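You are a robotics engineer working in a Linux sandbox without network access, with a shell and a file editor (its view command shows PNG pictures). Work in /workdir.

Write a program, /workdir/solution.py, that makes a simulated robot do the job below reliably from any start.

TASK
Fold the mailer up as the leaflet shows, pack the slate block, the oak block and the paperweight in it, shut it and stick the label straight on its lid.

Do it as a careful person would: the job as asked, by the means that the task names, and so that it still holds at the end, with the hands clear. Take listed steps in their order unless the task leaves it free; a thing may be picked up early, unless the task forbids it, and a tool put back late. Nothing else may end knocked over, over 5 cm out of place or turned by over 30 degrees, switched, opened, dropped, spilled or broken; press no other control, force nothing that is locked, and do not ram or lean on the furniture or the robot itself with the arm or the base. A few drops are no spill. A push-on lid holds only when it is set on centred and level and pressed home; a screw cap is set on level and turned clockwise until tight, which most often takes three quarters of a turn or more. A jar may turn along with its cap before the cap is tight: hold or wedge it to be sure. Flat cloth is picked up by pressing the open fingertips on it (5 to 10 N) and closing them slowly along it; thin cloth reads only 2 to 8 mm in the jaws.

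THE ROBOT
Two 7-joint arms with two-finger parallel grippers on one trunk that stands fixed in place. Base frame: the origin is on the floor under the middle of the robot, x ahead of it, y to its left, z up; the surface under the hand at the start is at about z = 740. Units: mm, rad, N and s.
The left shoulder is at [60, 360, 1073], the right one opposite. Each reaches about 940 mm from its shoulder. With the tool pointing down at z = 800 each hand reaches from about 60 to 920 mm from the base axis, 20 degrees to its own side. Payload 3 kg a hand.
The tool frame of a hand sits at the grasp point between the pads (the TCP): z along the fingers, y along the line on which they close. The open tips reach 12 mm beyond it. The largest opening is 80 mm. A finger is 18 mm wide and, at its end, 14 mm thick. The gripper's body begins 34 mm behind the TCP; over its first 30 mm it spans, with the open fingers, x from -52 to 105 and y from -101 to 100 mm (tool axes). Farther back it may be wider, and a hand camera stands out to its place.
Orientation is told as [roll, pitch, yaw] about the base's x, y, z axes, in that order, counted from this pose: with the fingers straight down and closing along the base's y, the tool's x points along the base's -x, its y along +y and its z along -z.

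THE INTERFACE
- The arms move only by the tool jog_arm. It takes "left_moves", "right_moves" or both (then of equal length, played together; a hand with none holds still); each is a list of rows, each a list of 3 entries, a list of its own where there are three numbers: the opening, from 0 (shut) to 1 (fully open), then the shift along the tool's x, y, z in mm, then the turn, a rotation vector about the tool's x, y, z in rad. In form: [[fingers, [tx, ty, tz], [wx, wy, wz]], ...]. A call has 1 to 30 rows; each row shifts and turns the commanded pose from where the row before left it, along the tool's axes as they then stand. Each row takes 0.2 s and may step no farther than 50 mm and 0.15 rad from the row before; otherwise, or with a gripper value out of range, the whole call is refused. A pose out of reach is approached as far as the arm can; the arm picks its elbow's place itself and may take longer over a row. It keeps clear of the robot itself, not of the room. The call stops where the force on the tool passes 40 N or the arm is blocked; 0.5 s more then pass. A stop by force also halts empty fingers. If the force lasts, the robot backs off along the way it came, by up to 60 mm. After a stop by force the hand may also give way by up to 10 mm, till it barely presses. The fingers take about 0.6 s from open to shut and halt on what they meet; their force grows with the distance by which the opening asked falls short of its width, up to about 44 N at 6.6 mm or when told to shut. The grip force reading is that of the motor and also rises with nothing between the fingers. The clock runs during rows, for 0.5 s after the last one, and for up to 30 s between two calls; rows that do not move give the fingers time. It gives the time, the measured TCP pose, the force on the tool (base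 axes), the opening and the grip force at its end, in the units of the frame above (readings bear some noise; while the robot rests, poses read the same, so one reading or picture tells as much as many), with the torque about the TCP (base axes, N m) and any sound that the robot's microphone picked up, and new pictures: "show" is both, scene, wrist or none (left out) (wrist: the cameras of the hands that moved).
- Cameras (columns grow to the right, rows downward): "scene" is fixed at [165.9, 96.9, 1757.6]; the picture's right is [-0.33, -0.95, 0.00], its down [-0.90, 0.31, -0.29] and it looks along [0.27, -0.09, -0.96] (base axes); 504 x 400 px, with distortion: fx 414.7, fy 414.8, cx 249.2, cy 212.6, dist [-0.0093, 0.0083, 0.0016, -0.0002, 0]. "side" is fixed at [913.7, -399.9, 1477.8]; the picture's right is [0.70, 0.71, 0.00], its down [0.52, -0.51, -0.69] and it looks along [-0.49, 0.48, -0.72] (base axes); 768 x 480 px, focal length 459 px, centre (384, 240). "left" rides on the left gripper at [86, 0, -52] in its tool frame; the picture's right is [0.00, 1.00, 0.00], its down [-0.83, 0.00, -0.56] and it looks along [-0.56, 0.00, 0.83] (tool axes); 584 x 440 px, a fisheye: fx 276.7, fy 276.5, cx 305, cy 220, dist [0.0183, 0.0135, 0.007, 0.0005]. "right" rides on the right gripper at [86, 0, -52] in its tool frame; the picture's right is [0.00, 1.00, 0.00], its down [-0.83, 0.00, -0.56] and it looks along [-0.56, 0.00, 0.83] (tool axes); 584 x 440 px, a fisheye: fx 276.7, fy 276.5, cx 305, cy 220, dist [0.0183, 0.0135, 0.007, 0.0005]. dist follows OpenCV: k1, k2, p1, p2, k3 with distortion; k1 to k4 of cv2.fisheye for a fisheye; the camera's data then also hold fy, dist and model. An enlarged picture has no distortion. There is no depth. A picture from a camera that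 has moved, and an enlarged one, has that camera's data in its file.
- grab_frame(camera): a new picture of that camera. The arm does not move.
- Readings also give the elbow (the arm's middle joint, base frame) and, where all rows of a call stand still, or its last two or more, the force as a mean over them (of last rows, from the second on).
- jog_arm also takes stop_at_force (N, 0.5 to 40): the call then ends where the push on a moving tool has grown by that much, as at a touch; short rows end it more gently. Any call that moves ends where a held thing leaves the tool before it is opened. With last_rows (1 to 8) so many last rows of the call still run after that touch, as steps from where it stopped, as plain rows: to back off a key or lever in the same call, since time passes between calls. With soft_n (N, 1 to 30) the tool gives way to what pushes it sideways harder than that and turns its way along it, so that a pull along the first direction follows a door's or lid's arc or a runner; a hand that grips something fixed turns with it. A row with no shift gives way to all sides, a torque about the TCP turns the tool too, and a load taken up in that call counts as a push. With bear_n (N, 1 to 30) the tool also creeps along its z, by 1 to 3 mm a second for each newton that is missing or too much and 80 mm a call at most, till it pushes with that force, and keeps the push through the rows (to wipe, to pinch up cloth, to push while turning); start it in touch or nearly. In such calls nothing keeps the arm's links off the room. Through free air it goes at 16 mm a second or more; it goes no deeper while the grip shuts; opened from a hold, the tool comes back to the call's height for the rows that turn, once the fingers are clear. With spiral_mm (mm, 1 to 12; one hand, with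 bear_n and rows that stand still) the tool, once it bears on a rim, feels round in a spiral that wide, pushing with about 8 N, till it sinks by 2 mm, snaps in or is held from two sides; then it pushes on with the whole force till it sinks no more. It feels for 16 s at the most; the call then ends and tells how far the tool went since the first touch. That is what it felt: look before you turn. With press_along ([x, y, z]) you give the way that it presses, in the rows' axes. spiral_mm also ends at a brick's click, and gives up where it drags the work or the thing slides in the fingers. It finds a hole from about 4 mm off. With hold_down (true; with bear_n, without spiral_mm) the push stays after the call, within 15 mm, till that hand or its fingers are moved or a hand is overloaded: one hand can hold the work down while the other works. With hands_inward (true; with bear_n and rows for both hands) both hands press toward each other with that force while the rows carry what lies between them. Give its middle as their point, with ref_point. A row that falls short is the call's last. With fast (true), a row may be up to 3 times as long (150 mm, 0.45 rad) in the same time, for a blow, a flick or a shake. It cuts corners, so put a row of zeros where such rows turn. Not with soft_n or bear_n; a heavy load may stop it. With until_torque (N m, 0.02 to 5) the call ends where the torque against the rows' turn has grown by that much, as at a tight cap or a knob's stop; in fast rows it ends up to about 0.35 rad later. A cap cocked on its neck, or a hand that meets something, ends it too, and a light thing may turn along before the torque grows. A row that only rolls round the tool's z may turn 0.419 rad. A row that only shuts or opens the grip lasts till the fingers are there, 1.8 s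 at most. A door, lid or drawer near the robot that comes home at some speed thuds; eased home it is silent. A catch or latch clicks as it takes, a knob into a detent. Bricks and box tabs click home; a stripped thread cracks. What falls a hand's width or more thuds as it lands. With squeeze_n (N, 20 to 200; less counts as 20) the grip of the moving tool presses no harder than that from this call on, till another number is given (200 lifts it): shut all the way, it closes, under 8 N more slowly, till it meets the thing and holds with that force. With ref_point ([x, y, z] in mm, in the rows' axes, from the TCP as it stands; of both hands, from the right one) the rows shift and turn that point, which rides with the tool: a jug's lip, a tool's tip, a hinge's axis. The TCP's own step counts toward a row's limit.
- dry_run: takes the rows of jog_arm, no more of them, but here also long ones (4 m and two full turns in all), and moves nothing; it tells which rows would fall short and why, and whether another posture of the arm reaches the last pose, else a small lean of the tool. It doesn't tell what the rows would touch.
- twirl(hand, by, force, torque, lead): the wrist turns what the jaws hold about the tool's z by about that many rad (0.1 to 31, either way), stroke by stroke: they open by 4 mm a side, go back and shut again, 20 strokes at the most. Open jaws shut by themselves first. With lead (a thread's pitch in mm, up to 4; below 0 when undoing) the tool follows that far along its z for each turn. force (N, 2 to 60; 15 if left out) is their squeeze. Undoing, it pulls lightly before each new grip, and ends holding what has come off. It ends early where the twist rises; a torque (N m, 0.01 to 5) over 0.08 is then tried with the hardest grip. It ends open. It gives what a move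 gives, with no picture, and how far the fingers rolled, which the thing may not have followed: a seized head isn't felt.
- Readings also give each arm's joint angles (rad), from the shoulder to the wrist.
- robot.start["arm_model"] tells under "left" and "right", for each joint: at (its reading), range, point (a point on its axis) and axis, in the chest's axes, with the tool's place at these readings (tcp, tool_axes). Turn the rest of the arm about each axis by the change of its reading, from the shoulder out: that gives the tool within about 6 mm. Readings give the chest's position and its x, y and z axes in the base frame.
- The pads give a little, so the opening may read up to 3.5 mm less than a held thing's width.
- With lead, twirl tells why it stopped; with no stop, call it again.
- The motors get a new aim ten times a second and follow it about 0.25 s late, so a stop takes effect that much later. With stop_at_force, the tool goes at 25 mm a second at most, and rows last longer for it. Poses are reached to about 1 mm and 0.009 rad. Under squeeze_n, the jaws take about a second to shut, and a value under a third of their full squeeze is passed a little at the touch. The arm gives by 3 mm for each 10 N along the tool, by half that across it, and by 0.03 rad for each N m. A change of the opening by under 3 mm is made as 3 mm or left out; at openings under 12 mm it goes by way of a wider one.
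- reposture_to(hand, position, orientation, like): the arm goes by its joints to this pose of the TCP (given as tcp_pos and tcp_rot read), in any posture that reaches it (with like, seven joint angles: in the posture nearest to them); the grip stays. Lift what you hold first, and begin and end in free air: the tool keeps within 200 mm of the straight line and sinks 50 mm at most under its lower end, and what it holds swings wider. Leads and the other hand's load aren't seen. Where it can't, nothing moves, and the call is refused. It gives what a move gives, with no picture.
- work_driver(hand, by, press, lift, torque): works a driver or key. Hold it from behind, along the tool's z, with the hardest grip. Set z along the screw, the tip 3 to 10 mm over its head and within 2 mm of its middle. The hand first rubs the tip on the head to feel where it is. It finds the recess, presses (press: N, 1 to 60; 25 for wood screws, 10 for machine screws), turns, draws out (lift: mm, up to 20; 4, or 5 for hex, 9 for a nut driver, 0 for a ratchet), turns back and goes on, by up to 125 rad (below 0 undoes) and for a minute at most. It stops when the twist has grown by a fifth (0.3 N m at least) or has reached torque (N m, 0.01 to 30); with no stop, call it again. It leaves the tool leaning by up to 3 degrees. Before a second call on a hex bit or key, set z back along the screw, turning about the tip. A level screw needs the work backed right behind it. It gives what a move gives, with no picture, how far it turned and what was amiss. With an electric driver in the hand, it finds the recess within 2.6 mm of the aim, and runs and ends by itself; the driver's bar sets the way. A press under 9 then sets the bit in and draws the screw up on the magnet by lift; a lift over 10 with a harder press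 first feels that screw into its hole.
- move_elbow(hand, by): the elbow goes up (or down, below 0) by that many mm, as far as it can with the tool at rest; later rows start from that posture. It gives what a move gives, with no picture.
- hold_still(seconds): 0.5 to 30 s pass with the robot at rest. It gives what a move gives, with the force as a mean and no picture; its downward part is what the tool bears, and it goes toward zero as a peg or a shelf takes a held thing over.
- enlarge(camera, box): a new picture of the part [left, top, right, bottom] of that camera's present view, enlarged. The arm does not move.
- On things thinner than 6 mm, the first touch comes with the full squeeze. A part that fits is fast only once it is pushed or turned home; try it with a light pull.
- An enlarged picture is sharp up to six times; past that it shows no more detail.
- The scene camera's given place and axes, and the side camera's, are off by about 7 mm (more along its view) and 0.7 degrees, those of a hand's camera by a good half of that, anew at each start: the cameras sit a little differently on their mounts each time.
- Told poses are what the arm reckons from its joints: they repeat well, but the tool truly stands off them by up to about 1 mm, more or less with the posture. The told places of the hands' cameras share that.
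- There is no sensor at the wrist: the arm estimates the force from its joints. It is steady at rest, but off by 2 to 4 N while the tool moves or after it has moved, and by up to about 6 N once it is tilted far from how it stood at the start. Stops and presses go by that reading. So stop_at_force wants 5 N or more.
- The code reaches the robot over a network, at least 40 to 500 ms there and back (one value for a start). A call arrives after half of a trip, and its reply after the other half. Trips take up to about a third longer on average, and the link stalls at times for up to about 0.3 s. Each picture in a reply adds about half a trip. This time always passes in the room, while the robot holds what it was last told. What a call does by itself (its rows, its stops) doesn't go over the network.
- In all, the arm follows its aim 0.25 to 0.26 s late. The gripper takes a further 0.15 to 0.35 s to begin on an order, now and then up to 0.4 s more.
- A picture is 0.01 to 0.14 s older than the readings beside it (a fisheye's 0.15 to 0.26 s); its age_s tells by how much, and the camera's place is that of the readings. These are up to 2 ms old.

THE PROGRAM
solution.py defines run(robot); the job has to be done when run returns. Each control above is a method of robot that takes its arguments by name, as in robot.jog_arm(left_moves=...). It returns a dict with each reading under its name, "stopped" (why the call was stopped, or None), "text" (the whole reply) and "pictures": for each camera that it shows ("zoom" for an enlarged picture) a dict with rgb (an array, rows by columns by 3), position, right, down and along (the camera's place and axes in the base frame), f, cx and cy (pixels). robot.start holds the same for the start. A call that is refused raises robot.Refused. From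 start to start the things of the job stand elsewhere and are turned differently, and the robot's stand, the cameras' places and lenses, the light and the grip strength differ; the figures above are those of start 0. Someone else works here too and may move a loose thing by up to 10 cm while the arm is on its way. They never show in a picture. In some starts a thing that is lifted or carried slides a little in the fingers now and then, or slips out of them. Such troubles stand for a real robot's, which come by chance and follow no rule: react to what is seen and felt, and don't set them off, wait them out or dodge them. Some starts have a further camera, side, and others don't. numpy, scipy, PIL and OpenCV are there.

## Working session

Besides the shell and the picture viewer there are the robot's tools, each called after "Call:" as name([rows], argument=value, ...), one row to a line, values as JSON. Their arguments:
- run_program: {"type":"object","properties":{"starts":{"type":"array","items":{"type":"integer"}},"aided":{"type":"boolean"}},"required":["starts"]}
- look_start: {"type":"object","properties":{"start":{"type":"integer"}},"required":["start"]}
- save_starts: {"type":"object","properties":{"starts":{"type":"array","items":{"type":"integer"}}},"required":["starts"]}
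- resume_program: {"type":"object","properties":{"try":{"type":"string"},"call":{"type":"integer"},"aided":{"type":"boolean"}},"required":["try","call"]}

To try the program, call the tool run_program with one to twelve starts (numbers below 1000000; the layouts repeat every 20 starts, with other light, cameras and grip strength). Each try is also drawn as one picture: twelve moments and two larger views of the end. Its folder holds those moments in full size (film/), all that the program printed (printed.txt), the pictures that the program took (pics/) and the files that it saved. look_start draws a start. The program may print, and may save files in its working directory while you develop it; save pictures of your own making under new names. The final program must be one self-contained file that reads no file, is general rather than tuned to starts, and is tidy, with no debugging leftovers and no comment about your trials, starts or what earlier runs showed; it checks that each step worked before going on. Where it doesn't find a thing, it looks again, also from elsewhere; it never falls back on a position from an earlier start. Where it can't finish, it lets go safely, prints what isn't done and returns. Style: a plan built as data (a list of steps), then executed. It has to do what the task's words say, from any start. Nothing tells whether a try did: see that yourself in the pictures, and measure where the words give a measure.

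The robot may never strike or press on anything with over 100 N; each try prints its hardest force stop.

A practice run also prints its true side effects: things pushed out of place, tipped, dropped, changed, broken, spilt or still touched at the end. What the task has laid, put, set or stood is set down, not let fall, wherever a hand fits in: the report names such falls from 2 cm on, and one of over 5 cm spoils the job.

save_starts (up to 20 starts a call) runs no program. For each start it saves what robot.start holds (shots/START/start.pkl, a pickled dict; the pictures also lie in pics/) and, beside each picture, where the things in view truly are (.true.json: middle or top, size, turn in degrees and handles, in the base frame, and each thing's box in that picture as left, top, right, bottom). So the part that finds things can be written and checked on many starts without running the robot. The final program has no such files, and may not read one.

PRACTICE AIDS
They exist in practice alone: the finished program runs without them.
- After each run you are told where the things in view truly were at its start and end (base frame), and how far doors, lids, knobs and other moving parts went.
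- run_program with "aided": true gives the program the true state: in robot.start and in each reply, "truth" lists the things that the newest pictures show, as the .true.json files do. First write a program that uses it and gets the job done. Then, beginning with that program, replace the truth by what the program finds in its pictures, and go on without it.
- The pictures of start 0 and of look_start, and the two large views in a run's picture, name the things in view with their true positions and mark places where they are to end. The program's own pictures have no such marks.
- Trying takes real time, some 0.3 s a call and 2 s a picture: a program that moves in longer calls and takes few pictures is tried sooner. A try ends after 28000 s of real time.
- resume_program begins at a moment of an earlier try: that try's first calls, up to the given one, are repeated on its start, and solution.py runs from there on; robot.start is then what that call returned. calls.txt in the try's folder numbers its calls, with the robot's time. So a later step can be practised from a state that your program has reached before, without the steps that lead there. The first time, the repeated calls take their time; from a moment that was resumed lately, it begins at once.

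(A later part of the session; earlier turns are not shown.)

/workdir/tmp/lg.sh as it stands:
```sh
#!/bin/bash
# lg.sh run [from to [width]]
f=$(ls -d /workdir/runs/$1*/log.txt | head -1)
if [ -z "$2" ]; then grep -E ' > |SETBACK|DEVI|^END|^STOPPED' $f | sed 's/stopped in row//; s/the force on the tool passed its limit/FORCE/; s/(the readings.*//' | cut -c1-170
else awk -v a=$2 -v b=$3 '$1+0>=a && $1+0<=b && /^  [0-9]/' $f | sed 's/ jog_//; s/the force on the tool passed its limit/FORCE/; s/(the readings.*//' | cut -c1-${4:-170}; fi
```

Call:
run_program(starts=[209], aided=true)

```text
start 209: the program ran to its end; ended at 616 s after 317 calls; force stops 0; side effects: none; picture: runs/111_start209/film.png
truly, at the start (base frame, mm): mailer middle [356.0, 194.0, 741.0], turned -97.0 degrees; slate block middle [605.0, -1.0, 748.0], turned -135.0 degrees; mailer inside top [360.0, 193.0, 743.0], turned -97.0 degrees; oak block middle [422.0, -136.0, 748.0], turned 94.0 degrees; paperweight middle [514.0, -164.0, 749.0], turned 42.0 degrees; label middle [449.0, 459.0, 815.0], turned -52.0 degrees; mailer left lid wing middle [536.0, 278.0, 741.0], turned to 0.0 degrees (shut 90.0, open 0.0); silver polish tin lid middle [505.0, -400.0, 879.0], turned -90.0 degrees; label feeder middle [480.0, 484.0, 777.0], turned -52.0 degrees; silver polish tin middle [505.0, -400.0, 870.0], turned -90.0 degrees; mailer left back ear middle [453.0, 295.0, 741.0], turned to 0.0 degrees (shut 90.0, open 0.0); mailer right lid wing middle [509.0, 67.0, 741.0], turned to 0.0 degrees (shut 90.0, open 0.0); mailer lid middle [523.0, 172.0, 741.0], turned to -0.0 degrees (shut 90.0, open 0.0); mailer tuck flap middle [602.0, 162.0, 741.0], turned to -0.0 degrees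 (shut 90.0, open 0.0); mailer right back ear middle [425.0, 71.0, 741.0], turned to 0.0 degrees (shut 90.0, open 0.0); mailer leaflet middle [775.0, 90.0, 873.0], turned -96.0 degrees
truly, at the end (base frame, mm): mailer middle [454.0, 167.0, 796.0], turned -97.0 degrees; slate block middle [679.0, 457.0, 748.0], turned -180.0 degrees; mailer inside top [457.0, 166.0, 793.0], turned -97.0 degrees; oak block middle [280.0, -167.0, 748.0], turned 90.0 degrees; paperweight middle [556.0, 280.0, 749.0], turned -24.0 degrees; label middle [449.0, 459.0, 815.0], turned -52.0 degrees; mailer left front ear middle [472.0, 275.0, 866.0], turned to -0.8 degrees (shut 90.0, open 0.0); silver polish tin lid middle [505.0, -400.0, 879.0], turned -90.0 degrees; silver polish tin middle [505.0, -400.0, 870.0], turned -90.0 degrees; polishing cloth middle [335.0, -404.0, 861.0], its own corners [[236.0, -297.0, 861.0], [225.0, -491.0, 861.0], [422.0, -504.0, 862.0], [433.0, -310.0, 862.0]], 100% lying open; mailer front wall middle [460.0, 163.0, 861.0], turned to 81.4 degrees (shut 90.0, open 0.0); mailer left wall top middle [473.0, 329.0, 803.0], turned to -0.9 degrees (shut 90.0, open 0.0); mailer left outer wall middle [469.0, 293.0, 801.0], turned to -1.2 degrees (shut 90.0, open 0.0); mailer left inner wall middle [476.0, 365.0, 804.0], turned to -0.6 degrees (shut 90.0, open 0.0); mailer left back ear middle [521.0, 273.0, 759.0], turned to 8.3 degrees (shut 90.0, open 0.0); label feeder middle [480.0, 484.0, 777.0], turned -52.0 degrees
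truly, parts that move: mailer left lid wing turns from 90 (shut) to 0 (open) degrees: 0 at the start, -0.5 to 19.8 on the way, 7.1 at the end; mailer left back ear turns from 90 (shut) to 0 (open) degrees: 0 at the start, -5.8 to 35.1 on the way, 8.3 at the end; mailer right lid wing turns from 90 (shut) to 0 (open) degrees: 0 at the start, -1.3 to 0.1 on the way, -1.3 at the end; mailer lid turns from 90 (shut) to 0 (open) degrees: -0 at the start, -1.4 to 23 on the way, 7.6 at the end; mailer tuck flap turns from 90 (shut) to 0 (open) degrees: -0 at the start, -0 to 5.4 on the way, 1.3 at the end; mailer right back ear turns from 90 (shut) to 0 (open) degrees: 0 at the start, -1.2 to 144.2 on the way, 85.6 at the end; mailer left wall top turns from 90 (shut) to 0 (open) degrees: -0 at the start, -0.9 to 0.9 on the way, -0.9 at the end; mailer left outer wall turns from 90 (shut) to 0 (open) degrees: -0 at the start, -1.2 to 2.7 on the way, -1.2 at the end
Stopped: the mailer is not to be seen standing on the table. Not done: raise the right side, roll the right side in, fold the left ears in, raise the left side, roll the left side in, pack the slate block, pack the oak block, pack the paperweight, crease the tuck, crease the lid, crease the left wing, crease the right wing, put the wings in, shut the lid, lay the label on, press the label down
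```

```bash
cd /workdir && tmp/lg.sh 111; tmp/lg.sh 111 215 320 210
```

```text
21 t=28 (356,193,-97) [] > loosen the front wall  1,l,r,0 m=25 (1r 0s)
51 t=104 (355,192,-97) [F=4] > loosen the front wall  1,l,r,0 m=25 (1r 0s)
81 t=159 (354,193,-97) [F=17] > raise the front wall  1,l,r,0,1 m=25 (1r 0s)
110 t=217 (355,192,-96) [F=82] > move the slate block aside ['(680,455,0)'] l,90,140.0 m=14 (69r 9s)
130 t=257 (355,192,-96) [F=82] > move the oak block aside ['(280,-170,90)'] l,0,60.0 m=24 (15r 2s)
152 t=288 (355,192,-96) [F=82] > slide the mailer (370,95,-90) -1,l m=25 (3r 1s)
168 t=311 (370,95,-90) [F=82] > raise the back wall  1,l,r m=15 (2r 1s)
213 t=396 (364,97,-90) [F=82 B=79 L=3] > move the paperweight aside ['(555,305,0)'] l,0,300.0 m=18 (72r 15s)
233 t=444 (364,97,-90) [F=82 B=79 L=3] > slide the mailer (475,140,-78) -1,l m=2 (4r 1s)
249 t=469 (476,140,-78) [F=82 B=78] > fold the right ears in  1,l,r m=10 (3r 1s)
287 t=541 (476,141,-78) [F=82 B=65 rFe=87 rBe=87] > move the paperweight aside ['(380,-145,0)'] l,0,60.0 m=-16 (474r 15s)
   SETBACK call 294 step 6C: the left jaws shut to 43 mm
   SETBACK look 18: the mailer is not to be seen standing on the table
   SETBACK look 19: the paperweight is not to be seen
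   SETBACK look 20: the mailer is not to be seen standing on the table
  215 1R t=417 [] m[363, 98, 741],-91,0 l[0,-1,0]w64@[259.4,155.8,139.8] r[2,-2,-3]w80
  217 3M t=419 [B=80] m[363, 98, 741],-91,0 l[-2,0,0]w64@[261.4,153.9,45.1] r[1,-2,-3]w80
  218 4M t=421 [B=80] m[363, 98, 741],-91,0 l[0,-1,0]w64@[261.7,154.6,16.7] r[1,-2,-3]w80
  219 5M t=422 [B=80] m[363, 98, 741],-91,0 l[0,-1,0]w40@[261.8,154.5,16.9] r[1,-2,-3]w80
  220 8M t=426 [] m[363, 98, 741],-91,0 l[-1,0,3]w40@[261.5,154.1,300.1] r[1,-2,-4]w80
  221 10M t=429 [B=80] m[363, 98, 741],-91,0 l[-1,1,1]w40@[24.4,172.8,300.9] r[-1,-2,-2]w80
  222 11M t=433 [B=80] m[363, 98, 741],-91,0 l[0,-2,1]w40@[-209.6,188.4,41.7] r[1,-2,-3]w80
  223 12M t=434 [B=80] m[363, 98, 741],-91,0 l[-1,-1,0]w40@[-210.4,188.4,26.3] r[1,-2,-3]w80
  224 13T t=436 [B=80] m[363, 98, 741],-91,0 l[-2,0,0]w40@[-210.7,188.6,16.5] r[1,-2,-3]w80
  225 14M t=437 [B=80] m[363, 98, 741],-91,0 l[-2,-1,1]w40@[-209.3,187.8,17.1] r[1,-2,-3]w80
  226 15M t=438 [B=80] m[363, 98, 741],-91,0 l[-2,-2,0]w64@[-209.4,187.9,17.2] r[1,-2,-3]w80
  227 16M t=439 [B=80] m[363, 98, 741],-91,0 l[0,-1,2]w64@[-210.2,188.1,56.3] r[0,-1,-3]w80
  228 19R t=441 [] m[363, 98, 741],-91,0 l[-2,-2,2]w64@[-209.2,188.1,299.5] r[1,-1,-3]w80
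  229 19R repo t=443 [] m[363, 98, 741],-91,0 l[-1,-1,0]w64 r[1,-2,-1]w80
  230 19R t=444 [] m[363, 98, 741],-91,0 l[-1,0,0]w80@[-223.5,62.9,320.1] r[1,-2,-1]w80
  234 1R repo t=448 [B=80] m[363, 98, 741],-91,0 l[-2,0,2]w80 r[1,-2,-3]w80
  235 1R repo t=450 [F=81] m[363, 98, 741],-91,0 l[-1,0,1]w80 r[1,-3,-3]w80
  236 1R t=453 [F=81 B=80] m[363, 98, 741],-91,0 l[-1,0,-1]w50@[75.5,-78.7,95.0] r[3,-2,-1]w80
  237 2M t=454 [F=81 B=80] m[363, 98, 741],-91,0 l[1,0,0]w50@[53.4,-56.9,49.1] r[2,-3,-2]w80
  238 3M t=456 [F=82 B=79] m[364, 98, 742],-90,0 l[0,0,0]w3@[52.4,-59.0,50.1] r[2,-3,-2]w80
  239 6M t=458 [F=81 B=78] m[475, 141, 742],-78,1 l[1,0,0]w3@[52.5,-58.7,51.6] r[1,-3,-2]w80
  240 8M t=459 [F=82 B=78] m[475, 141, 742],-78,0 l[0,0,-1]w3@[52.5,-58.7,50.0] r[1,-2,-2]w80
  241 9M t=461 [F=82 B=78] m[475, 141, 741],-78,0 l[0,0,0]w50@[52.5,-58.7,50.0] r[1,-2,-2]w80
  242 10M t=462 [F=82 B=78] m[475, 141, 741],-78,0 l[-2,0,1]w50@[76.2,-81.2,98.9] r[0,-2,-4]w80
  243 13R t=464 [F=82] m[475, 141, 741],-78,0 l[-1,-1,0]w50@[75.5,-81.0,299.9] r[2,-2,-2]w80
  244 13R repo t=466 [F=82] m[475, 141, 741],-78,0 l[0,1,1]w50 r[2,-2,-4]w80
  245 13R repo t=468 [] m[475, 141, 741],-78,0 l[-1,0,1]w50 r[3,-2,-1]w80
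  246 13R t=469 [] m[475, 141, 741],-78,0 l[-1,0,1]w80@[-184.2,-6.9,319.6] r[3,-2,-2]w80
  250 1R repo t=474 [F=82] m[475, 141, 741],-78,0 l[-1,-2,0]w80 r[1,-3,-2]w80
  251 1R t=477 [F=82 B=78] m[475, 141, 741],-78,0 l[0,-3,0]w50@[-72.2,-79.8,94.7] r[1,-3,-3]w80
  252 2M t=479 [F=82 B=78] m[475, 141, 741],-78,0 l[2,-3,1]w50@[-51.2,-58.4,49.4] r[1,-1,-3]w80
  253 3M t=480 [F=82 B=78] m[476, 141, 742],-78,0 l[1,-2,0]w3@[-51.6,-59.1,49.9] r[0,-1,-3]w80
  254 5R repo t=482 [F=82 B=77] m[475, 141, 742],-78,0 l[0,-2,1]w3 r[1,-1,-2]w80
  255 5R repo t=484 [F=82 B=76] m[475, 141, 742],-78,0 l[0,-3,1]w3 r[2,-1,-3]w80
  256 5R repo t=486 [F=82 B=75] m[475, 141, 742],-78,0 l[0,-2,0]w3 r[1,-3,-1]w80
  257 5R t=489 [F=82 B=75] m[475, 141, 742],-78,0 l[-1,-3,0]w3 r[1,-3,-4]w72@[173.4,27.5,34.7]
  258 6M t=491 [F=82 B=75] m[475, 141, 742],-78,0 l[-1,-3,0]w3 r[2,-3,-2]w72@[128.9,27.6,25.1]
  259 7M t=493 [rBe=91 F=83 B=88] m[474, 141, 742],-78,0 l[1,-4,2]w3 r[0,0,-1]w30@[116.5,2.5,24.9]
  260 8M t=495 [F=82 rBe=44 B=79] m[475, 141, 742],-78,0 l[-1,-3,2]w3 r[2,-4,-3]w48@[178.4,8.9,25.1]
  261 9M t=496 [F=82 B=78 rBe=44] m[475, 141, 742],-78,0 l[-1,-3,2]w3 r[2,-1,-3]w0@[126.8,-86.6,25.2]
  262 10M t=499 [rFe=88 F=82 rBe=44 B=76] m[476, 143, 742],-77,0 l[0,-4,1]w3 r[3,-2,-2]w0@[108.8,-25.0,24.8]
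  263 11M t=501 [F=82 rFe=42 rBe=44 B=76] m[475, 141, 742],-78,0 l[0,-3,2]w3 r[3,-4,-3]w0@[172.4,-44.5,25.1]
  264 12M t=503 [F=82 rFe=42 rBe=44 B=76] m[475, 141, 742],-78,0 l[-1,-2,2]w3 r[1,-3,-3]w70@[160.8,2.7,24.4]
  265 13M t=504 [rFe=43 rBe=46 F=82 B=76] m[475, 141, 742],-78,0 l[0,-2,2]w3 r[1,-3,-2]w70@[128.1,0.7,24.6]
  266 14M t=505 [rFe=61 rBe=63 F=82 B=76] m[475, 141, 742],-78,0 l[0,-3,2]w3 r[1,-2,-2]w50@[122.6,0.3,24.8]
  267 15M t=507 [rFe=83 rBe=83 F=82 B=76] m[475, 142, 742],-77,0 l[0,-4,2]w3 r[2,0,-3]w30@[111.5,-1.9,24.9]
  268 16M t=508 [rFe=108 rBe=105 F=82 B=76] m[476, 142, 742],-77,0 l[1,-5,2]w3 r[1,0,-2]w20@[96.8,-2.3,25.1]
  269 17M t=509 [rFe=128 rBe=123 F=82 B=76] m[476, 143, 742],-77,0 l[1,-5,2]w3 r[0,0,-2]w20@[85.0,-2.3,24.7]
  270 18M t=510 [rFe=143 rBe=134 F=82 B=70] m[476, 142, 742],-77,0 l[0,-3,2]w3 r[1,-1,-2]w39@[82.7,-1.9,25.0]
  271 19M t=511 [rFe=158 F=82 rBe=144 B=65] m[475, 142, 742],-78,0 l[1,-4,0]w3 r[1,-1,-3]w56@[80.6,-0.1,25.4]
  272 20W hold t=520 [rFe=159 F=82 rBe=144 B=65] m[475, 142, 742],-78,0 l[2,-5,0]w3 r[1,-1,-2]w56
  273 21M t=521 [rFe=130 rBe=125 F=82 B=65] m[475, 141, 742],-78,0 l[1,-4,1]w3 r[1,-4,-3]w20@[82.2,0.6,24.9]
  274 22M t=524 [F=82 rBe=86 rFe=94] m[475, 141, 742],-78,0 l[1,-3,1]w3 r[3,-3,-2]w20@[185.0,0.9,84.7]
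  275 23M t=525 [F=82 rBe=86 rFe=94] m[475, 141, 741],-78,0 l[1,-3,2]w50@[-51.2,-58.1,50.1] r[3,-3,-2]w20
  276 24M t=527 [F=82 rBe=86 rFe=94] m[475, 141, 741],-78,0 l[-1,-2,2]w50@[-73.9,-80.0,98.9] r[2,-2,-4]w20
  277 27R t=528 [rBe=86 rFe=94 F=82 B=65] m[475, 141, 741],-78,0 l[0,-3,2]w50@[-74.7,-80.2,299.8] r[2,-3,-3]w20
  278 27R repo t=530 [rBe=86 rFe=94 F=82 B=65] m[475, 141, 741],-78,0 l[0,0,1]w50 r[3,-3,-1]w20
  279 27R t=531 [rBe=86 rFe=94 F=82 B=65] m[475, 141, 741],-78,0 l[0,-1,1]w80@[-184.9,-6.6,320.1] r[3,-2,-1]w20
  280 28R t=533 [rBe=86 rFe=94] m[475, 141, 741],-78,0 l[0,-1,1]w80 r[2,-5,-3]w20@[185.2,0.9,300.4]
  281 28R repo t=535 [] m[475, 141, 741],-78,0 l[0,-1,1]w80 r[2,-3,-3]w20
  282 28R repo t=537 [] m[475, 141, 741],-78,0 l[-1,-2,0]w80 r[2,-3,-3]w20
  283 28R repo t=539 [] m[475, 141, 741],-78,0 l[-1,-2,-1]w80 r[1,-2,-3]w20
  284 28R t=541 [] m[475, 141, 741],-78,0 l[-1,-2,-1]w80 r[1,-3,-2]w80@[412.3,-133.5,320.0]
  288 1R repo t=559 [] m[475, 141, 741],-78,0 l[1,-1,1]w80 r[2,-4,-1]w80
  289 1R repo t=561 [B=65] m[475, 141, 741],-78,0 l[0,-1,1]w80 r[2,-4,-2]w80
  290 1R t=563 [B=64] m[475, 141, 743],-78,1 l[-1,-1,0]w64@[-143.7,112.2,139.6] r[2,-3,-2]w80
  292 3M t=565 [B=65 F=82] m[486, 143, 774],-77,39 l[0,0,-1]w64@[-140.4,103.4,45.5] r[2,-2,-2]w80
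  293 4M t=567 [lBe=25 lLw=9 lO=3 B=65 L=23 F=82 K=5] m[484, 153, 788],-84,63 l[2,1,-20]w64@[-140.9,88.1,25.3] r[1,-2,-1]w80
  294 5M t=572 [lBe=35 lLw=20 B=71 L=19 F=82 K=4] m[482, 171, 790],-87,68 l[3,-1,-26]w43@[-128.3,83.3,29.4] r[2,-3,-3]w80
  295 6C t=575 [lBe=6 lLw=7 B=68 L=7 F=81] m[456, 167, 797],-98,66 l[0,-1,-1]w57@[-148.6,84.0,34.7] r[1,-3,-3]w80
  296 6C t=577 [lBe=8 lLw=7 B=68 L=8 F=81] m[454, 167, 796],-97,65 l[1,-2,1]w57@[-148.1,84.0,77.1] r[2,-2,-2]w80
  297 6C t=580 [F=81 lLw=7] m[454, 167, 796],-97,65 l[0,0,1]w57@[-148.4,83.4,300.0] r[1,-1,-1]w80
  298 1R repo t=581 [F=81 lBe=8] m[454, 167, 796],-97,65 l[0,-1,0]w57 r[0,-2,-3]w80
  299 1R repo t=583 [F=81 lBe=8] m[454, 167, 796],-97,65 l[-1,-1,1]w57 r[0,-1,-2]w80
  300 1R t=584 [F=81 lBe=8] m[454, 167, 796],-97,65 l[-1,-2,1]w80@[-148.9,-42.7,320.2] r[0,-1,-2]w80
  304 1R repo t=591 [F=81 lBe=8] m[454, 167, 796],-97,65 l[-1,-2,0]w80 r[1,-1,-4]w80
  305 1R repo t=593 [F=81 lBe=8] m[454, 167, 796],-97,65 l[1,-2,1]w80 r[0,-3,-2]w80
  306 1R repo t=595 [F=81 lBe=8] m[454, 167, 796],-97,65 l[0,-1,0]w80 r[2,-2,-1]w80
  310 1R repo t=607 [F=81 lBe=8] m[454, 167, 796],-97,65 l[1,-2,1]w80 r[0,-4,-4]w80
  311 1R repo t=609 [F=81 lBe=8] m[454, 167, 796],-97,65 l[1,-1,0]w80 r[2,-3,-4]w80
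  312 1R repo t=611 [F=81 lBe=8] m[454, 167, 796],-97,65 l[0,-2,1]w80 r[2,-3,-4]w80
  313 1R repo t=613 [F=81 lBe=8] m[454, 167, 796],-97,65 l[-1,-2,0]w80 r[1,-2,-2]w80
  314 1R repo t=616 [F=81 lBe=8] m[454, 167, 796],-97,65 l[2,-1,0]w80 r[1,-2,-3]w80
```

View /workdir/runs/111_start209/film.png

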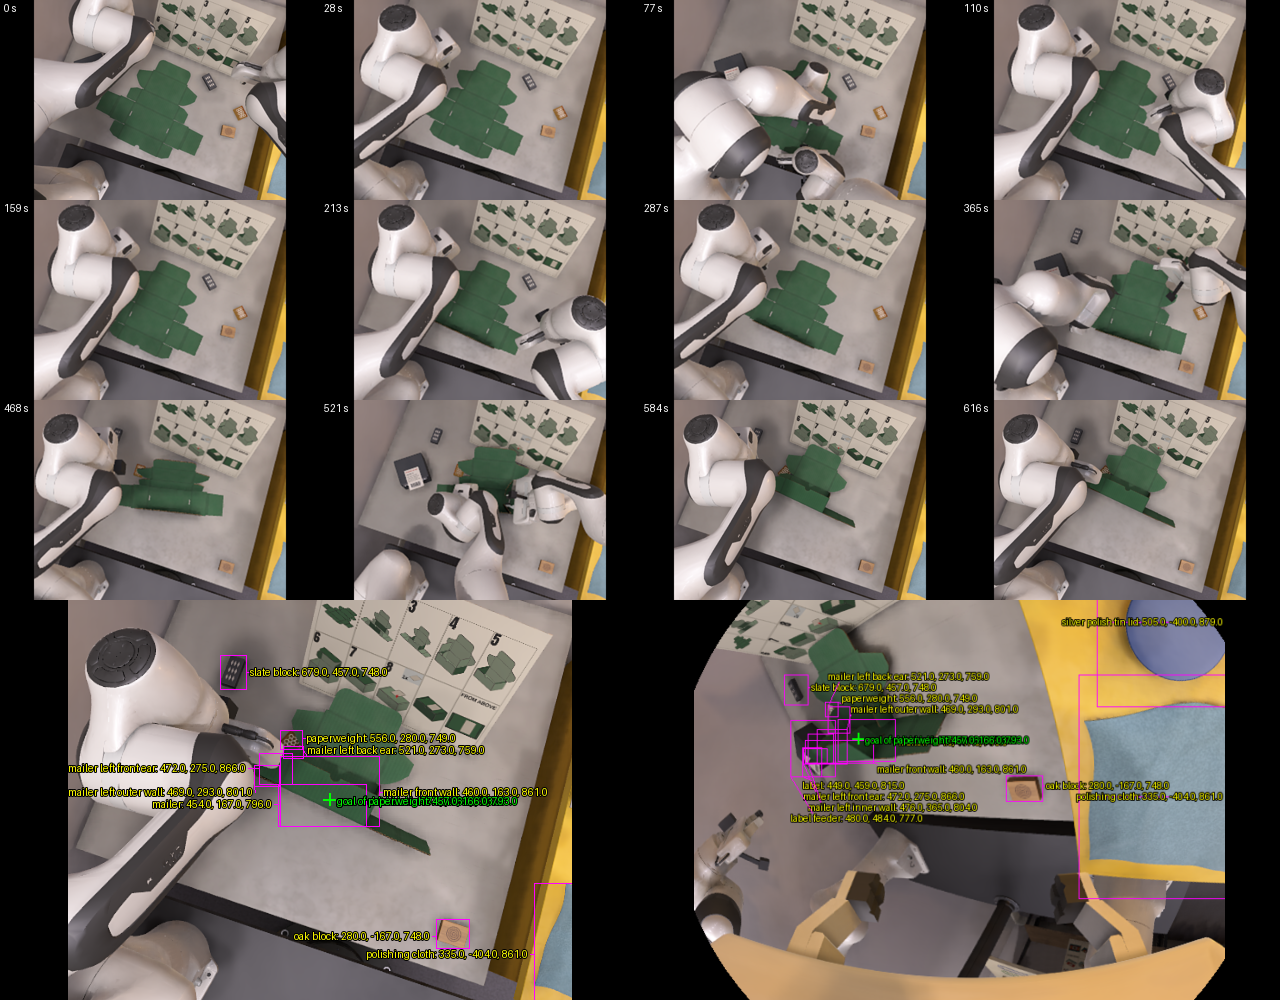

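```bash
cd /workdir && cat fakeall.sh; ls tmp/*.py; cat tmp/fake*.py | head -120; grep -n -A12 "^287 " runs/111_start209/log.txt | cut -c1-250; sed -n 1,110p src/45_pack.py
```

```text
#!/bin/bash
cd /workdir; export OMP_NUM_THREADS=1 OPENBLAS_NUM_THREADS=1
for n in ${@:-$(seq 0 19)}; do echo $n; done | xargs -P 2 -I{} sh -c 'python3 -u tmp/fake3.py {} > tmp/fake_{}.out 2>&1'
tmp/_snip.py
tmp/aided.py
tmp/b1.py
tmp/base.py
tmp/crops.py
tmp/d1.py
tmp/d10.py
tmp/d11.py
tmp/d12.py
tmp/d13.py
tmp/d14.py
tmp/d2.py
tmp/d3.py
tmp/d4.py
tmp/d5.py
tmp/d6.py
tmp/d7.py
tmp/d8.py
tmp/d9.py
tmp/dev.py
tmp/dev2.py
tmp/dev3.py
tmp/dev4.py
tmp/e.py
tmp/e1.py
tmp/e10.py
tmp/e11.py
tmp/e12.py
tmp/e13.py
tmp/e14.py
tmp/e15.py
tmp/e16.py
tmp/e17.py
tmp/e18.py
tmp/e19.py
tmp/e2.py
tmp/e20.py
tmp/e21.py
tmp/e22.py
tmp/e23.py
tmp/e24.py
tmp/e25.py
tmp/e26.py
tmp/e27.py
tmp/e28.py
tmp/e29.py
tmp/e3.py
tmp/e30.py
tmp/e31.py
tmp/e32.py
tmp/e33.py
tmp/e34.py
tmp/e35.py
tmp/e36.py
tmp/e37.py
tmp/e38.py
tmp/e39.py
tmp/e4.py
tmp/e40.py
tmp/e41.py
tmp/e42.py
tmp/e43.py
tmp/e44.py
tmp/e45.py
tmp/e5.py
tmp/e50.py
tmp/e51.py
tmp/e52.py
tmp/e53.py
tmp/e54.py
tmp/e55.py
tmp/e56.py
tmp/e57.py
tmp/e58.py
tmp/e6.py
tmp/e7.py
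tmp/e8.py
tmp/e9.py
tmp/ears.py
tmp/ed.py
tmp/fake2.py
tmp/fake3.py
tmp/flap.py
tmp/fsum.py
tmp/g.py
tmp/geo.py
tmp/k1.py
tmp/k2.py
tmp/lab.py
tmp/layouts.py
tmp/lid.py
tmp/lid2.py
tmp/lp.py
tmp/m.py
tmp/maps.py
tmp/mk.py
tmp/model.py
tmp/p1.py
tmp/pack.py
tmp/rec.py
tmp/rect.py
tmp/resume.py
tmp/rolls.py
tmp/sheet.py
tmp/sheet2.py
tmp/t1.py
tmp/t2.py
tmp/t3.py
tmp/t4.py
tmp/t5.py
tmp/t6.py
tmp/v1.py
tmp/v2.py
tmp/v3.py
tmp/v4.py
tmp/v5.py
tmp/v6.py
tmp/vb.py
tmp/vt.py
tmp/x1.py
tmp/x2.py
"""kinematic stand-in for quick checks of planning"""
import sys, pickle, numpy as np
exec(open('/workdir/solution.py').read())
class Fake:
    class Refused(Exception): pass
    def __init__(s, n, mailer):
        s.start = pickle.load(open(f'/workdir/shots/{n}/start.pkl', 'rb')); s.r = dict(s.start); s.K = {h: Linkage(s.start, h) for h in HANDS}
        s.r['truth'] = s.start['truth'] = [{'name': 'mailer', 'centre': [*mailer[:2], 741], 'yaw': mailer[2], 'tilt': 0}]; s.r['text'] = ''; s.r['stopped'] = None
    def put(s, h, q, p, R):
        s.r[h + '_joint angles'] = q; s.r[h + '_tcp_pos'] = p; s.r[h + '_tcp_rot'] = Rotation.from_matrix(R @ DOWN).as_euler('xyz')
    def jog_arm(s, **kw):
        s.r['stopped'] = 'as much as was asked' if 'stop_at_force' in kw else None
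        for h in HANDS:
            p, R = vec(*s.r[h + '_tcp_pos']), Rotation.from_euler('xyz', s.r[h + '_tcp_rot']).as_matrix() @ DOWN; q = vec(*s.r[h + '_joint angles'])
            for o, d, w in kw.get(h + '_moves', []):
                assert np.linalg.norm(d) <= 50 and np.linalg.norm(w) <= .15
                p = p + R @ d; R = R @ Rotation.from_rotvec(w).as_matrix(); q = s.K[h].follow(q[None], p, R)[0][0]; s.r[h + '_gripper_width'] = max(o * 80, 2); s.r['t'] += .2 / sum(k.endswith('moves') for k in kw)
            s.put(h, q, p, R)
        s.r['t'] += .7; return dict(s.r)
    def reposture_to(s, hand, position, orientation, like):
        s.r['stopped'] = None; s.r['t'] += 3
        s.put(hand, vec(*like), vec(*position), Rotation.from_euler('xyz', orientation).as_matrix() @ DOWN); return dict(s.r)
    def hold_still(s, seconds): s.r['t'] += seconds; return dict(s.r)
if __name__ == '__main__':
    _m = main
    def main(job):
        class V(list):
            def __setitem__(s, i, v): pass
        globals()['VERBOSE'] = V([False]); _m(job)
    run(Fake(int(sys.argv[1]), list(map(float, sys.argv[2:5]))))
"""kinematic stand-in for checks of planning: python3 tmp/fake3.py layouts..."""
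import sys, glob, os
sys.path.insert(0, '/workdir'); os.chdir('/workdir/tmp')
import vis0
exec(''.join(open(f).read() for f in sorted(glob.glob('/workdir/src/[1-6]*.py'))) + open('/workdir/tmp/dev4.py').read().replace("pickle.dump(dict(world","(dict(world").replace(", open(f'w{CALLS[0]}.pkl', 'wb'))",')') + open('/workdir/tmp/model.py').read() + open('/workdir/tmp/layouts.py').read())
class Fake:
    class Refused(Exception): pass
    def __init__(s, n):
        s.start = vis0.load(n); s.r = dict(s.start); s.K = {h: Linkage(s.start, h) for h in HANDS}; s.r['text'] = ''; s.r['stopped'] = None
    def put(s, h, q, p, R):
        s.r[h + '_joint angles'] = q; s.r[h + '_tcp_pos'] = p; s.r[h + '_tcp_rot'] = Rotation.from_matrix(R @ DOWN).as_euler('xyz')
    def jog_arm(s, **kw):
        s.r['stopped'] = None
        for h in HANDS:
            p, R = vec(*s.r[h + '_tcp_pos']), Rotation.from_euler('xyz', s.r[h + '_tcp_rot']).as_matrix() @ DOWN; q = vec(*s.r[h + '_joint angles'])
            for o, d, w in kw.get(h + '_moves', []):
                assert np.linalg.norm(d) <= 50 and np.linalg.norm(w) <= .15
                p = p + R @ d; R = R @ Rotation.from_rotvec(w).as_matrix(); q = s.K[h].follow(q[None], p, R)[0][0]; s.r['t'] += .2 / sum(k.endswith('moves') for k in kw)
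            s.put(h, q, p, R)
        s.r['t'] += .7; return dict(s.r)
    def reposture_to(s, hand, position, orientation, like):
        s.r['stopped'] = None; s.r['t'] += 3
        s.put(hand, vec(*like), vec(*position), Rotation.from_euler('xyz', orientation).as_matrix() @ DOWN); return dict(s.r)
    def hold_still(s, seconds): s.r['t'] += seconds; return dict(s.r)
def world_of(n):
    T = vis0.truth(n)
    return World(place_of(T['mailer']), dict.fromkeys(HINGES, 0.), {b: place_of(T[b]) for b in BLOCKS}, place_of(T['label']), EDGE[n], BENCH.get(n, -355), Place(*LEAF[n], lean=27))
class Eyes:
    def __init__(s, *a): s.errors = 0
    def survey(s, job): job.world = world_of(N); job.go_to_lookouts(job.world); return job.world
    def look(s, job, likely, other): return likely
Arms.call = _call; THINGS = type('D', (dict,), {'update': lambda *a: 0})(); LOUD[0] = True
Job.call = lambda s, f: None
Job.press = lambda s, *a: None
Job.touch = lambda s, h, p: s.move({h: [p]}, 5)
if __name__ == '__main__':
    for N in map(int, sys.argv[1:]):
        LOG = open(f'/workdir/tmp/fake_{N}.log', 'w'); print('--- layout', N); run(Fake(N))
274:287 t=541 (476,141,-78) [F=82 B=65 rFe=87 rBe=87] > move the paperweight aside ['(380,-145,0)'] l,0,60.0 m=-16 (474r 15s)
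275-       rightNone {'other': 20} q=[-0.1, -0.5, 0.0, 2.7, 0.6, 1.1, -1.8]
276-       left1 {'other': 20} q=[-0.2, -0.1, 0.3, 2.3, 0.0, 1.0, -3.1]
277-       hands vs boxes [196, 26, 156, 49, 40, 175, 491]
278-  288 1R repo t=559 [] m[475, 141, 741],-78,0 l[1,-1,1]w80 r[2,-4,-1]w80
279-  289 1R repo t=561 [B=65] m[475, 141, 741],-78,0 l[0,-1,1]w80 r[2,-4,-2]w80
280-  290 1R jog_ t=563 [B=64] m[475, 141, 743],-78,1 l[-1,-1,0]w64@[-143.7,112.2,139.6] r[2,-3,-2]w80
281-   block_under 17 (555,305,0) -> (555,304,0) (556,304,0)
282-  292 3M jog_ t=565 [B=65 F=82] m[486, 143, 774],-77,39 l[0,0,-1]w64@[-140.4,103.4,45.5] r[2,-2,-2]w80
283-  293 4M jog_ t=567 [lBe=25 lLw=9 lO=3 B=65 L=23 F=82 K=5] m[484, 153, 788],-84,63 l[2,1,-20]w64@[-140.9,88.1,25.3] r[1,-2,-1]w80
284-  294 5M jog_ t=572 [lBe=35 lLw=20 B=71 L=19 F=82 K=4] m[482, 171, 790],-87,68 l[3,-1,-26]w43@[-128.3,83.3,29.4] r[2,-3,-3]w80
285-   SETBACK call 294 step 6C: the left jaws shut to 43 mm
286-  295 6C jog_ t=575 [lBe=6 lLw=7 B=68 L=7 F=81] m[456, 167, 797],-98,66 l[0,-1,-1]w57@[-148.6,84.0,34.7] r[1,-3,-3]w80
# ================================================================ plans for the blocks and the label

CARRY = 60., 140., HIGH     # heights for carrying a block, the lowest that is clear being the best
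OVER_WALLS, ON_RIMS = 104., 35.5    # heights of the hand when a block in it clears the walls, and when its palm lies on them

# The hand is too wide to let a block go nearer than 28 mm to a side wall, so the second one pushes the first aside.
# name: (how far the fingertips reach down its sides, where along the floor it goes down and then where it is left)
PACKING = {'slate block': (11, [-39]), 'oak block': (6, [18, -12]), 'paperweight': (12, [36])}


def gripped_size(name, camera):
    """The block's extent along the jaws' pads and between them."""
    return BLOCKS[name][:2] if camera % 180 == 0 else BLOCKS[name][1::-1]


def block_grasp(world, name, camera, depth):
    """The jaws astride the block, opened as far as its neighbours allow."""
    place, R = world.blocks[name], attitude(camera)
    others = [block_box(*other) for other in world.blocks.items() if other[0] != name]
    for opening in np.minimum(gripped_size(name, camera)[1] + vec(24, 18, 12, 8), FULL):
        fingers = place.points([R @ (x, y * (opening / 2 + 14), -8) for x in (-9, 0, 9) for y in (-1, 1)])
        if clearance(as_balls(fingers), others) > 4:
            break
    return vec(0, 0, BLOCKS[name][2] + 12 - depth), R, opening


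def carrying(place, name, camera):
    return Aloof(place, [(x, y, 6, 14) for x, y in rectangle(*np.subtract(gripped_size(name, camera), 24))])


def at_height(pose, z, opening=None):
    return vec(*pose[0][:2], z), pose[1], pose[2] if opening is None else opening


def set_block_down(hand, grasp, height):
    held = opened(grasp, 0)
    return [move(hand, [at_height(held, height), shifted(held, z=25)], 25), move(hand, shifted(held, z=9), 8), Touch(hand, held),
            move(hand, shifted(held, z=.5), 2), move(hand, shifted(grasp, z=.5), 2), move(hand, shifted(grasp, z=40), 15)]


def take_block(world, name, hand, camera, height, depth=13):
    place, grasp, width = world.blocks[name], block_grasp(world, name, camera, depth), gripped_size(name, camera)[1]
    return [carrying(place, name, camera), Reach(hand, at_height(grasp, 140), HIGH), Call(lambda job: job.glance_at_block(hand, name)),
            move(hand, at_height(grasp, 45), 30), move(hand, grasp, 4), *grip(hand, grasp, width - 4, width + 2),
            PutBack(hand, [Within(place), *set_block_down(hand, grasp, height)]), move(hand, at_height(grasp, height, 0), 20)]


def half_way(place, camera, height, frame, goal):
    """A pose between the lifted block and its goal. It settles which way round the hand turns, should the block lie a little otherwise."""
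    return part_way(frame.local_pose(place.pose((height * Z, attitude(camera), 0))), goal, .5)


def park_block(world, name, hand, camera, height, spot):
    grasp = block_grasp(world, name, camera, 13)
    return [*take_block(world, name, hand, camera, height), carrying(spot, name, camera),
            move(hand, half_way(world.blocks[name], camera, height, spot, at_height(grasp, height, 0)), 25), *set_block_down(hand, grasp, height)]


def pack_block(world, name, hand, camera, height):
    """Brings a block in from the front and lowers it as far as the hand goes in."""
    def over(x, z, opening=0, y=-6):
        return vec(x, y, z), attitude(-90), opening

    def is_inside(job):
        """The palm lies on the rims or, a little higher, the block on one that lies askew."""
        if not -3 < job.offset[hand][2] < 16:
            raise Setback(f'the {name} did not go in')

    (depth, stops), place, parted = PACKING[name], world.blocks[name], BLOCKS[name][1] + 5
    (x, y, _), high = world.mailer.local(place.origin), max(height, OVER_WALLS)
    nearing = [over(x, height, y=min(y, -70)), over(np.clip(x, -200, 200), high, y=np.clip(y, -140, -70))]
    nearing.insert(0, half_way(place, camera, height, world.mailer, nearing[0]))
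    entering = [over(stops[0], high, y=-70), over(stops[0], OVER_WALLS, y=-70), over(stops[0], OVER_WALLS)]
    putting_back = [move(hand, (nearing + entering)[::-1], 20), Within(place), *set_block_down(hand, block_grasp(world, name, camera, depth), height)]
    return [*take_block(world, name, hand, camera, height, depth), carrying(world.mailer, name, camera), move(hand, nearing, 25),
            Within(world.mailer), PutBack(hand, putting_back), move(hand, [*entering, over(stops[0], 68)], 20),
            move(hand, over(stops[0], ON_RIMS + 8), 5, stop_at_force=8), Touch(hand, over(stops[0], ON_RIMS)), Call(is_inside),
            move(hand, [over(x, ON_RIMS + 1.5) for x in stops], 4), move(hand, over(stops[-1], ON_RIMS + 1.5, parted), 4),
            move(hand, over(stops[-1], 110, parted), 15)]


LABEL_PADS = rot(X, 45) @ attitude(0)


def peel_label(hand, R, steep):
    """The lower pad bends the label's free end up along its arc, so that the jaws can shut on it clear of the feeder.
    It starts well under that end, which it would otherwise push back."""
    def pad(y, z, opening=30 + 1.7 * steep):
        lower = rot(X, -steep) @ LABEL_PADS @ vec(0, finger_towards(LABEL_PADS, -Z) * opening / 2, -3)
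        return vec(0, y - LABEL_LENGTH / 2, FEEDER_TOP + z) - lower, rot(X, -steep) @ R, opening

    under = 1.5 + .3 * steep
    arc = [pad(*at) for at in np.linspace((under + 1, 9, 30 + 1.7 * steep), (7 + .25 * steep, 18 + .1 * steep, 30), 6)]
    return [Reach(hand, pad(.5 * steep - 40, 70), 200), Call(lambda job: job.glance_at_label(hand)), move(hand, pad(-22, 30), 20),
            move(hand, [pad(-22, -5 - under / 2), pad(under, -5 - under / 2)], 8), move(hand, arc, 2), *grip(hand, arc[-1], 0, 1.5),
            move(hand, pad(40, 85, 0), 4), move(hand, pad(1.5 * steep, 150, 0), 15), Call(lambda job: job.check_feeder(hand))]


def lay_label(hand, R, presser, x, bearing):
    """Lowers the label far end first, pins that end and lets the near end go."""
    def rising(slope):
        return rot(X, -slope) @ -Y

    def held(slope, length, opening=0):
        return far_end + length * rising(slope) + 3 * LABEL_PADS[:, 2], R, opening

    def lower(job):
        """The jaws take more of the label at one time than at another, so the pinning hand looks how far it hangs out of them."""
        surplus = job.eyes.label_end(presser, job.frame, far_end + aloft, -rising(49))
        if surplus is None:
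```

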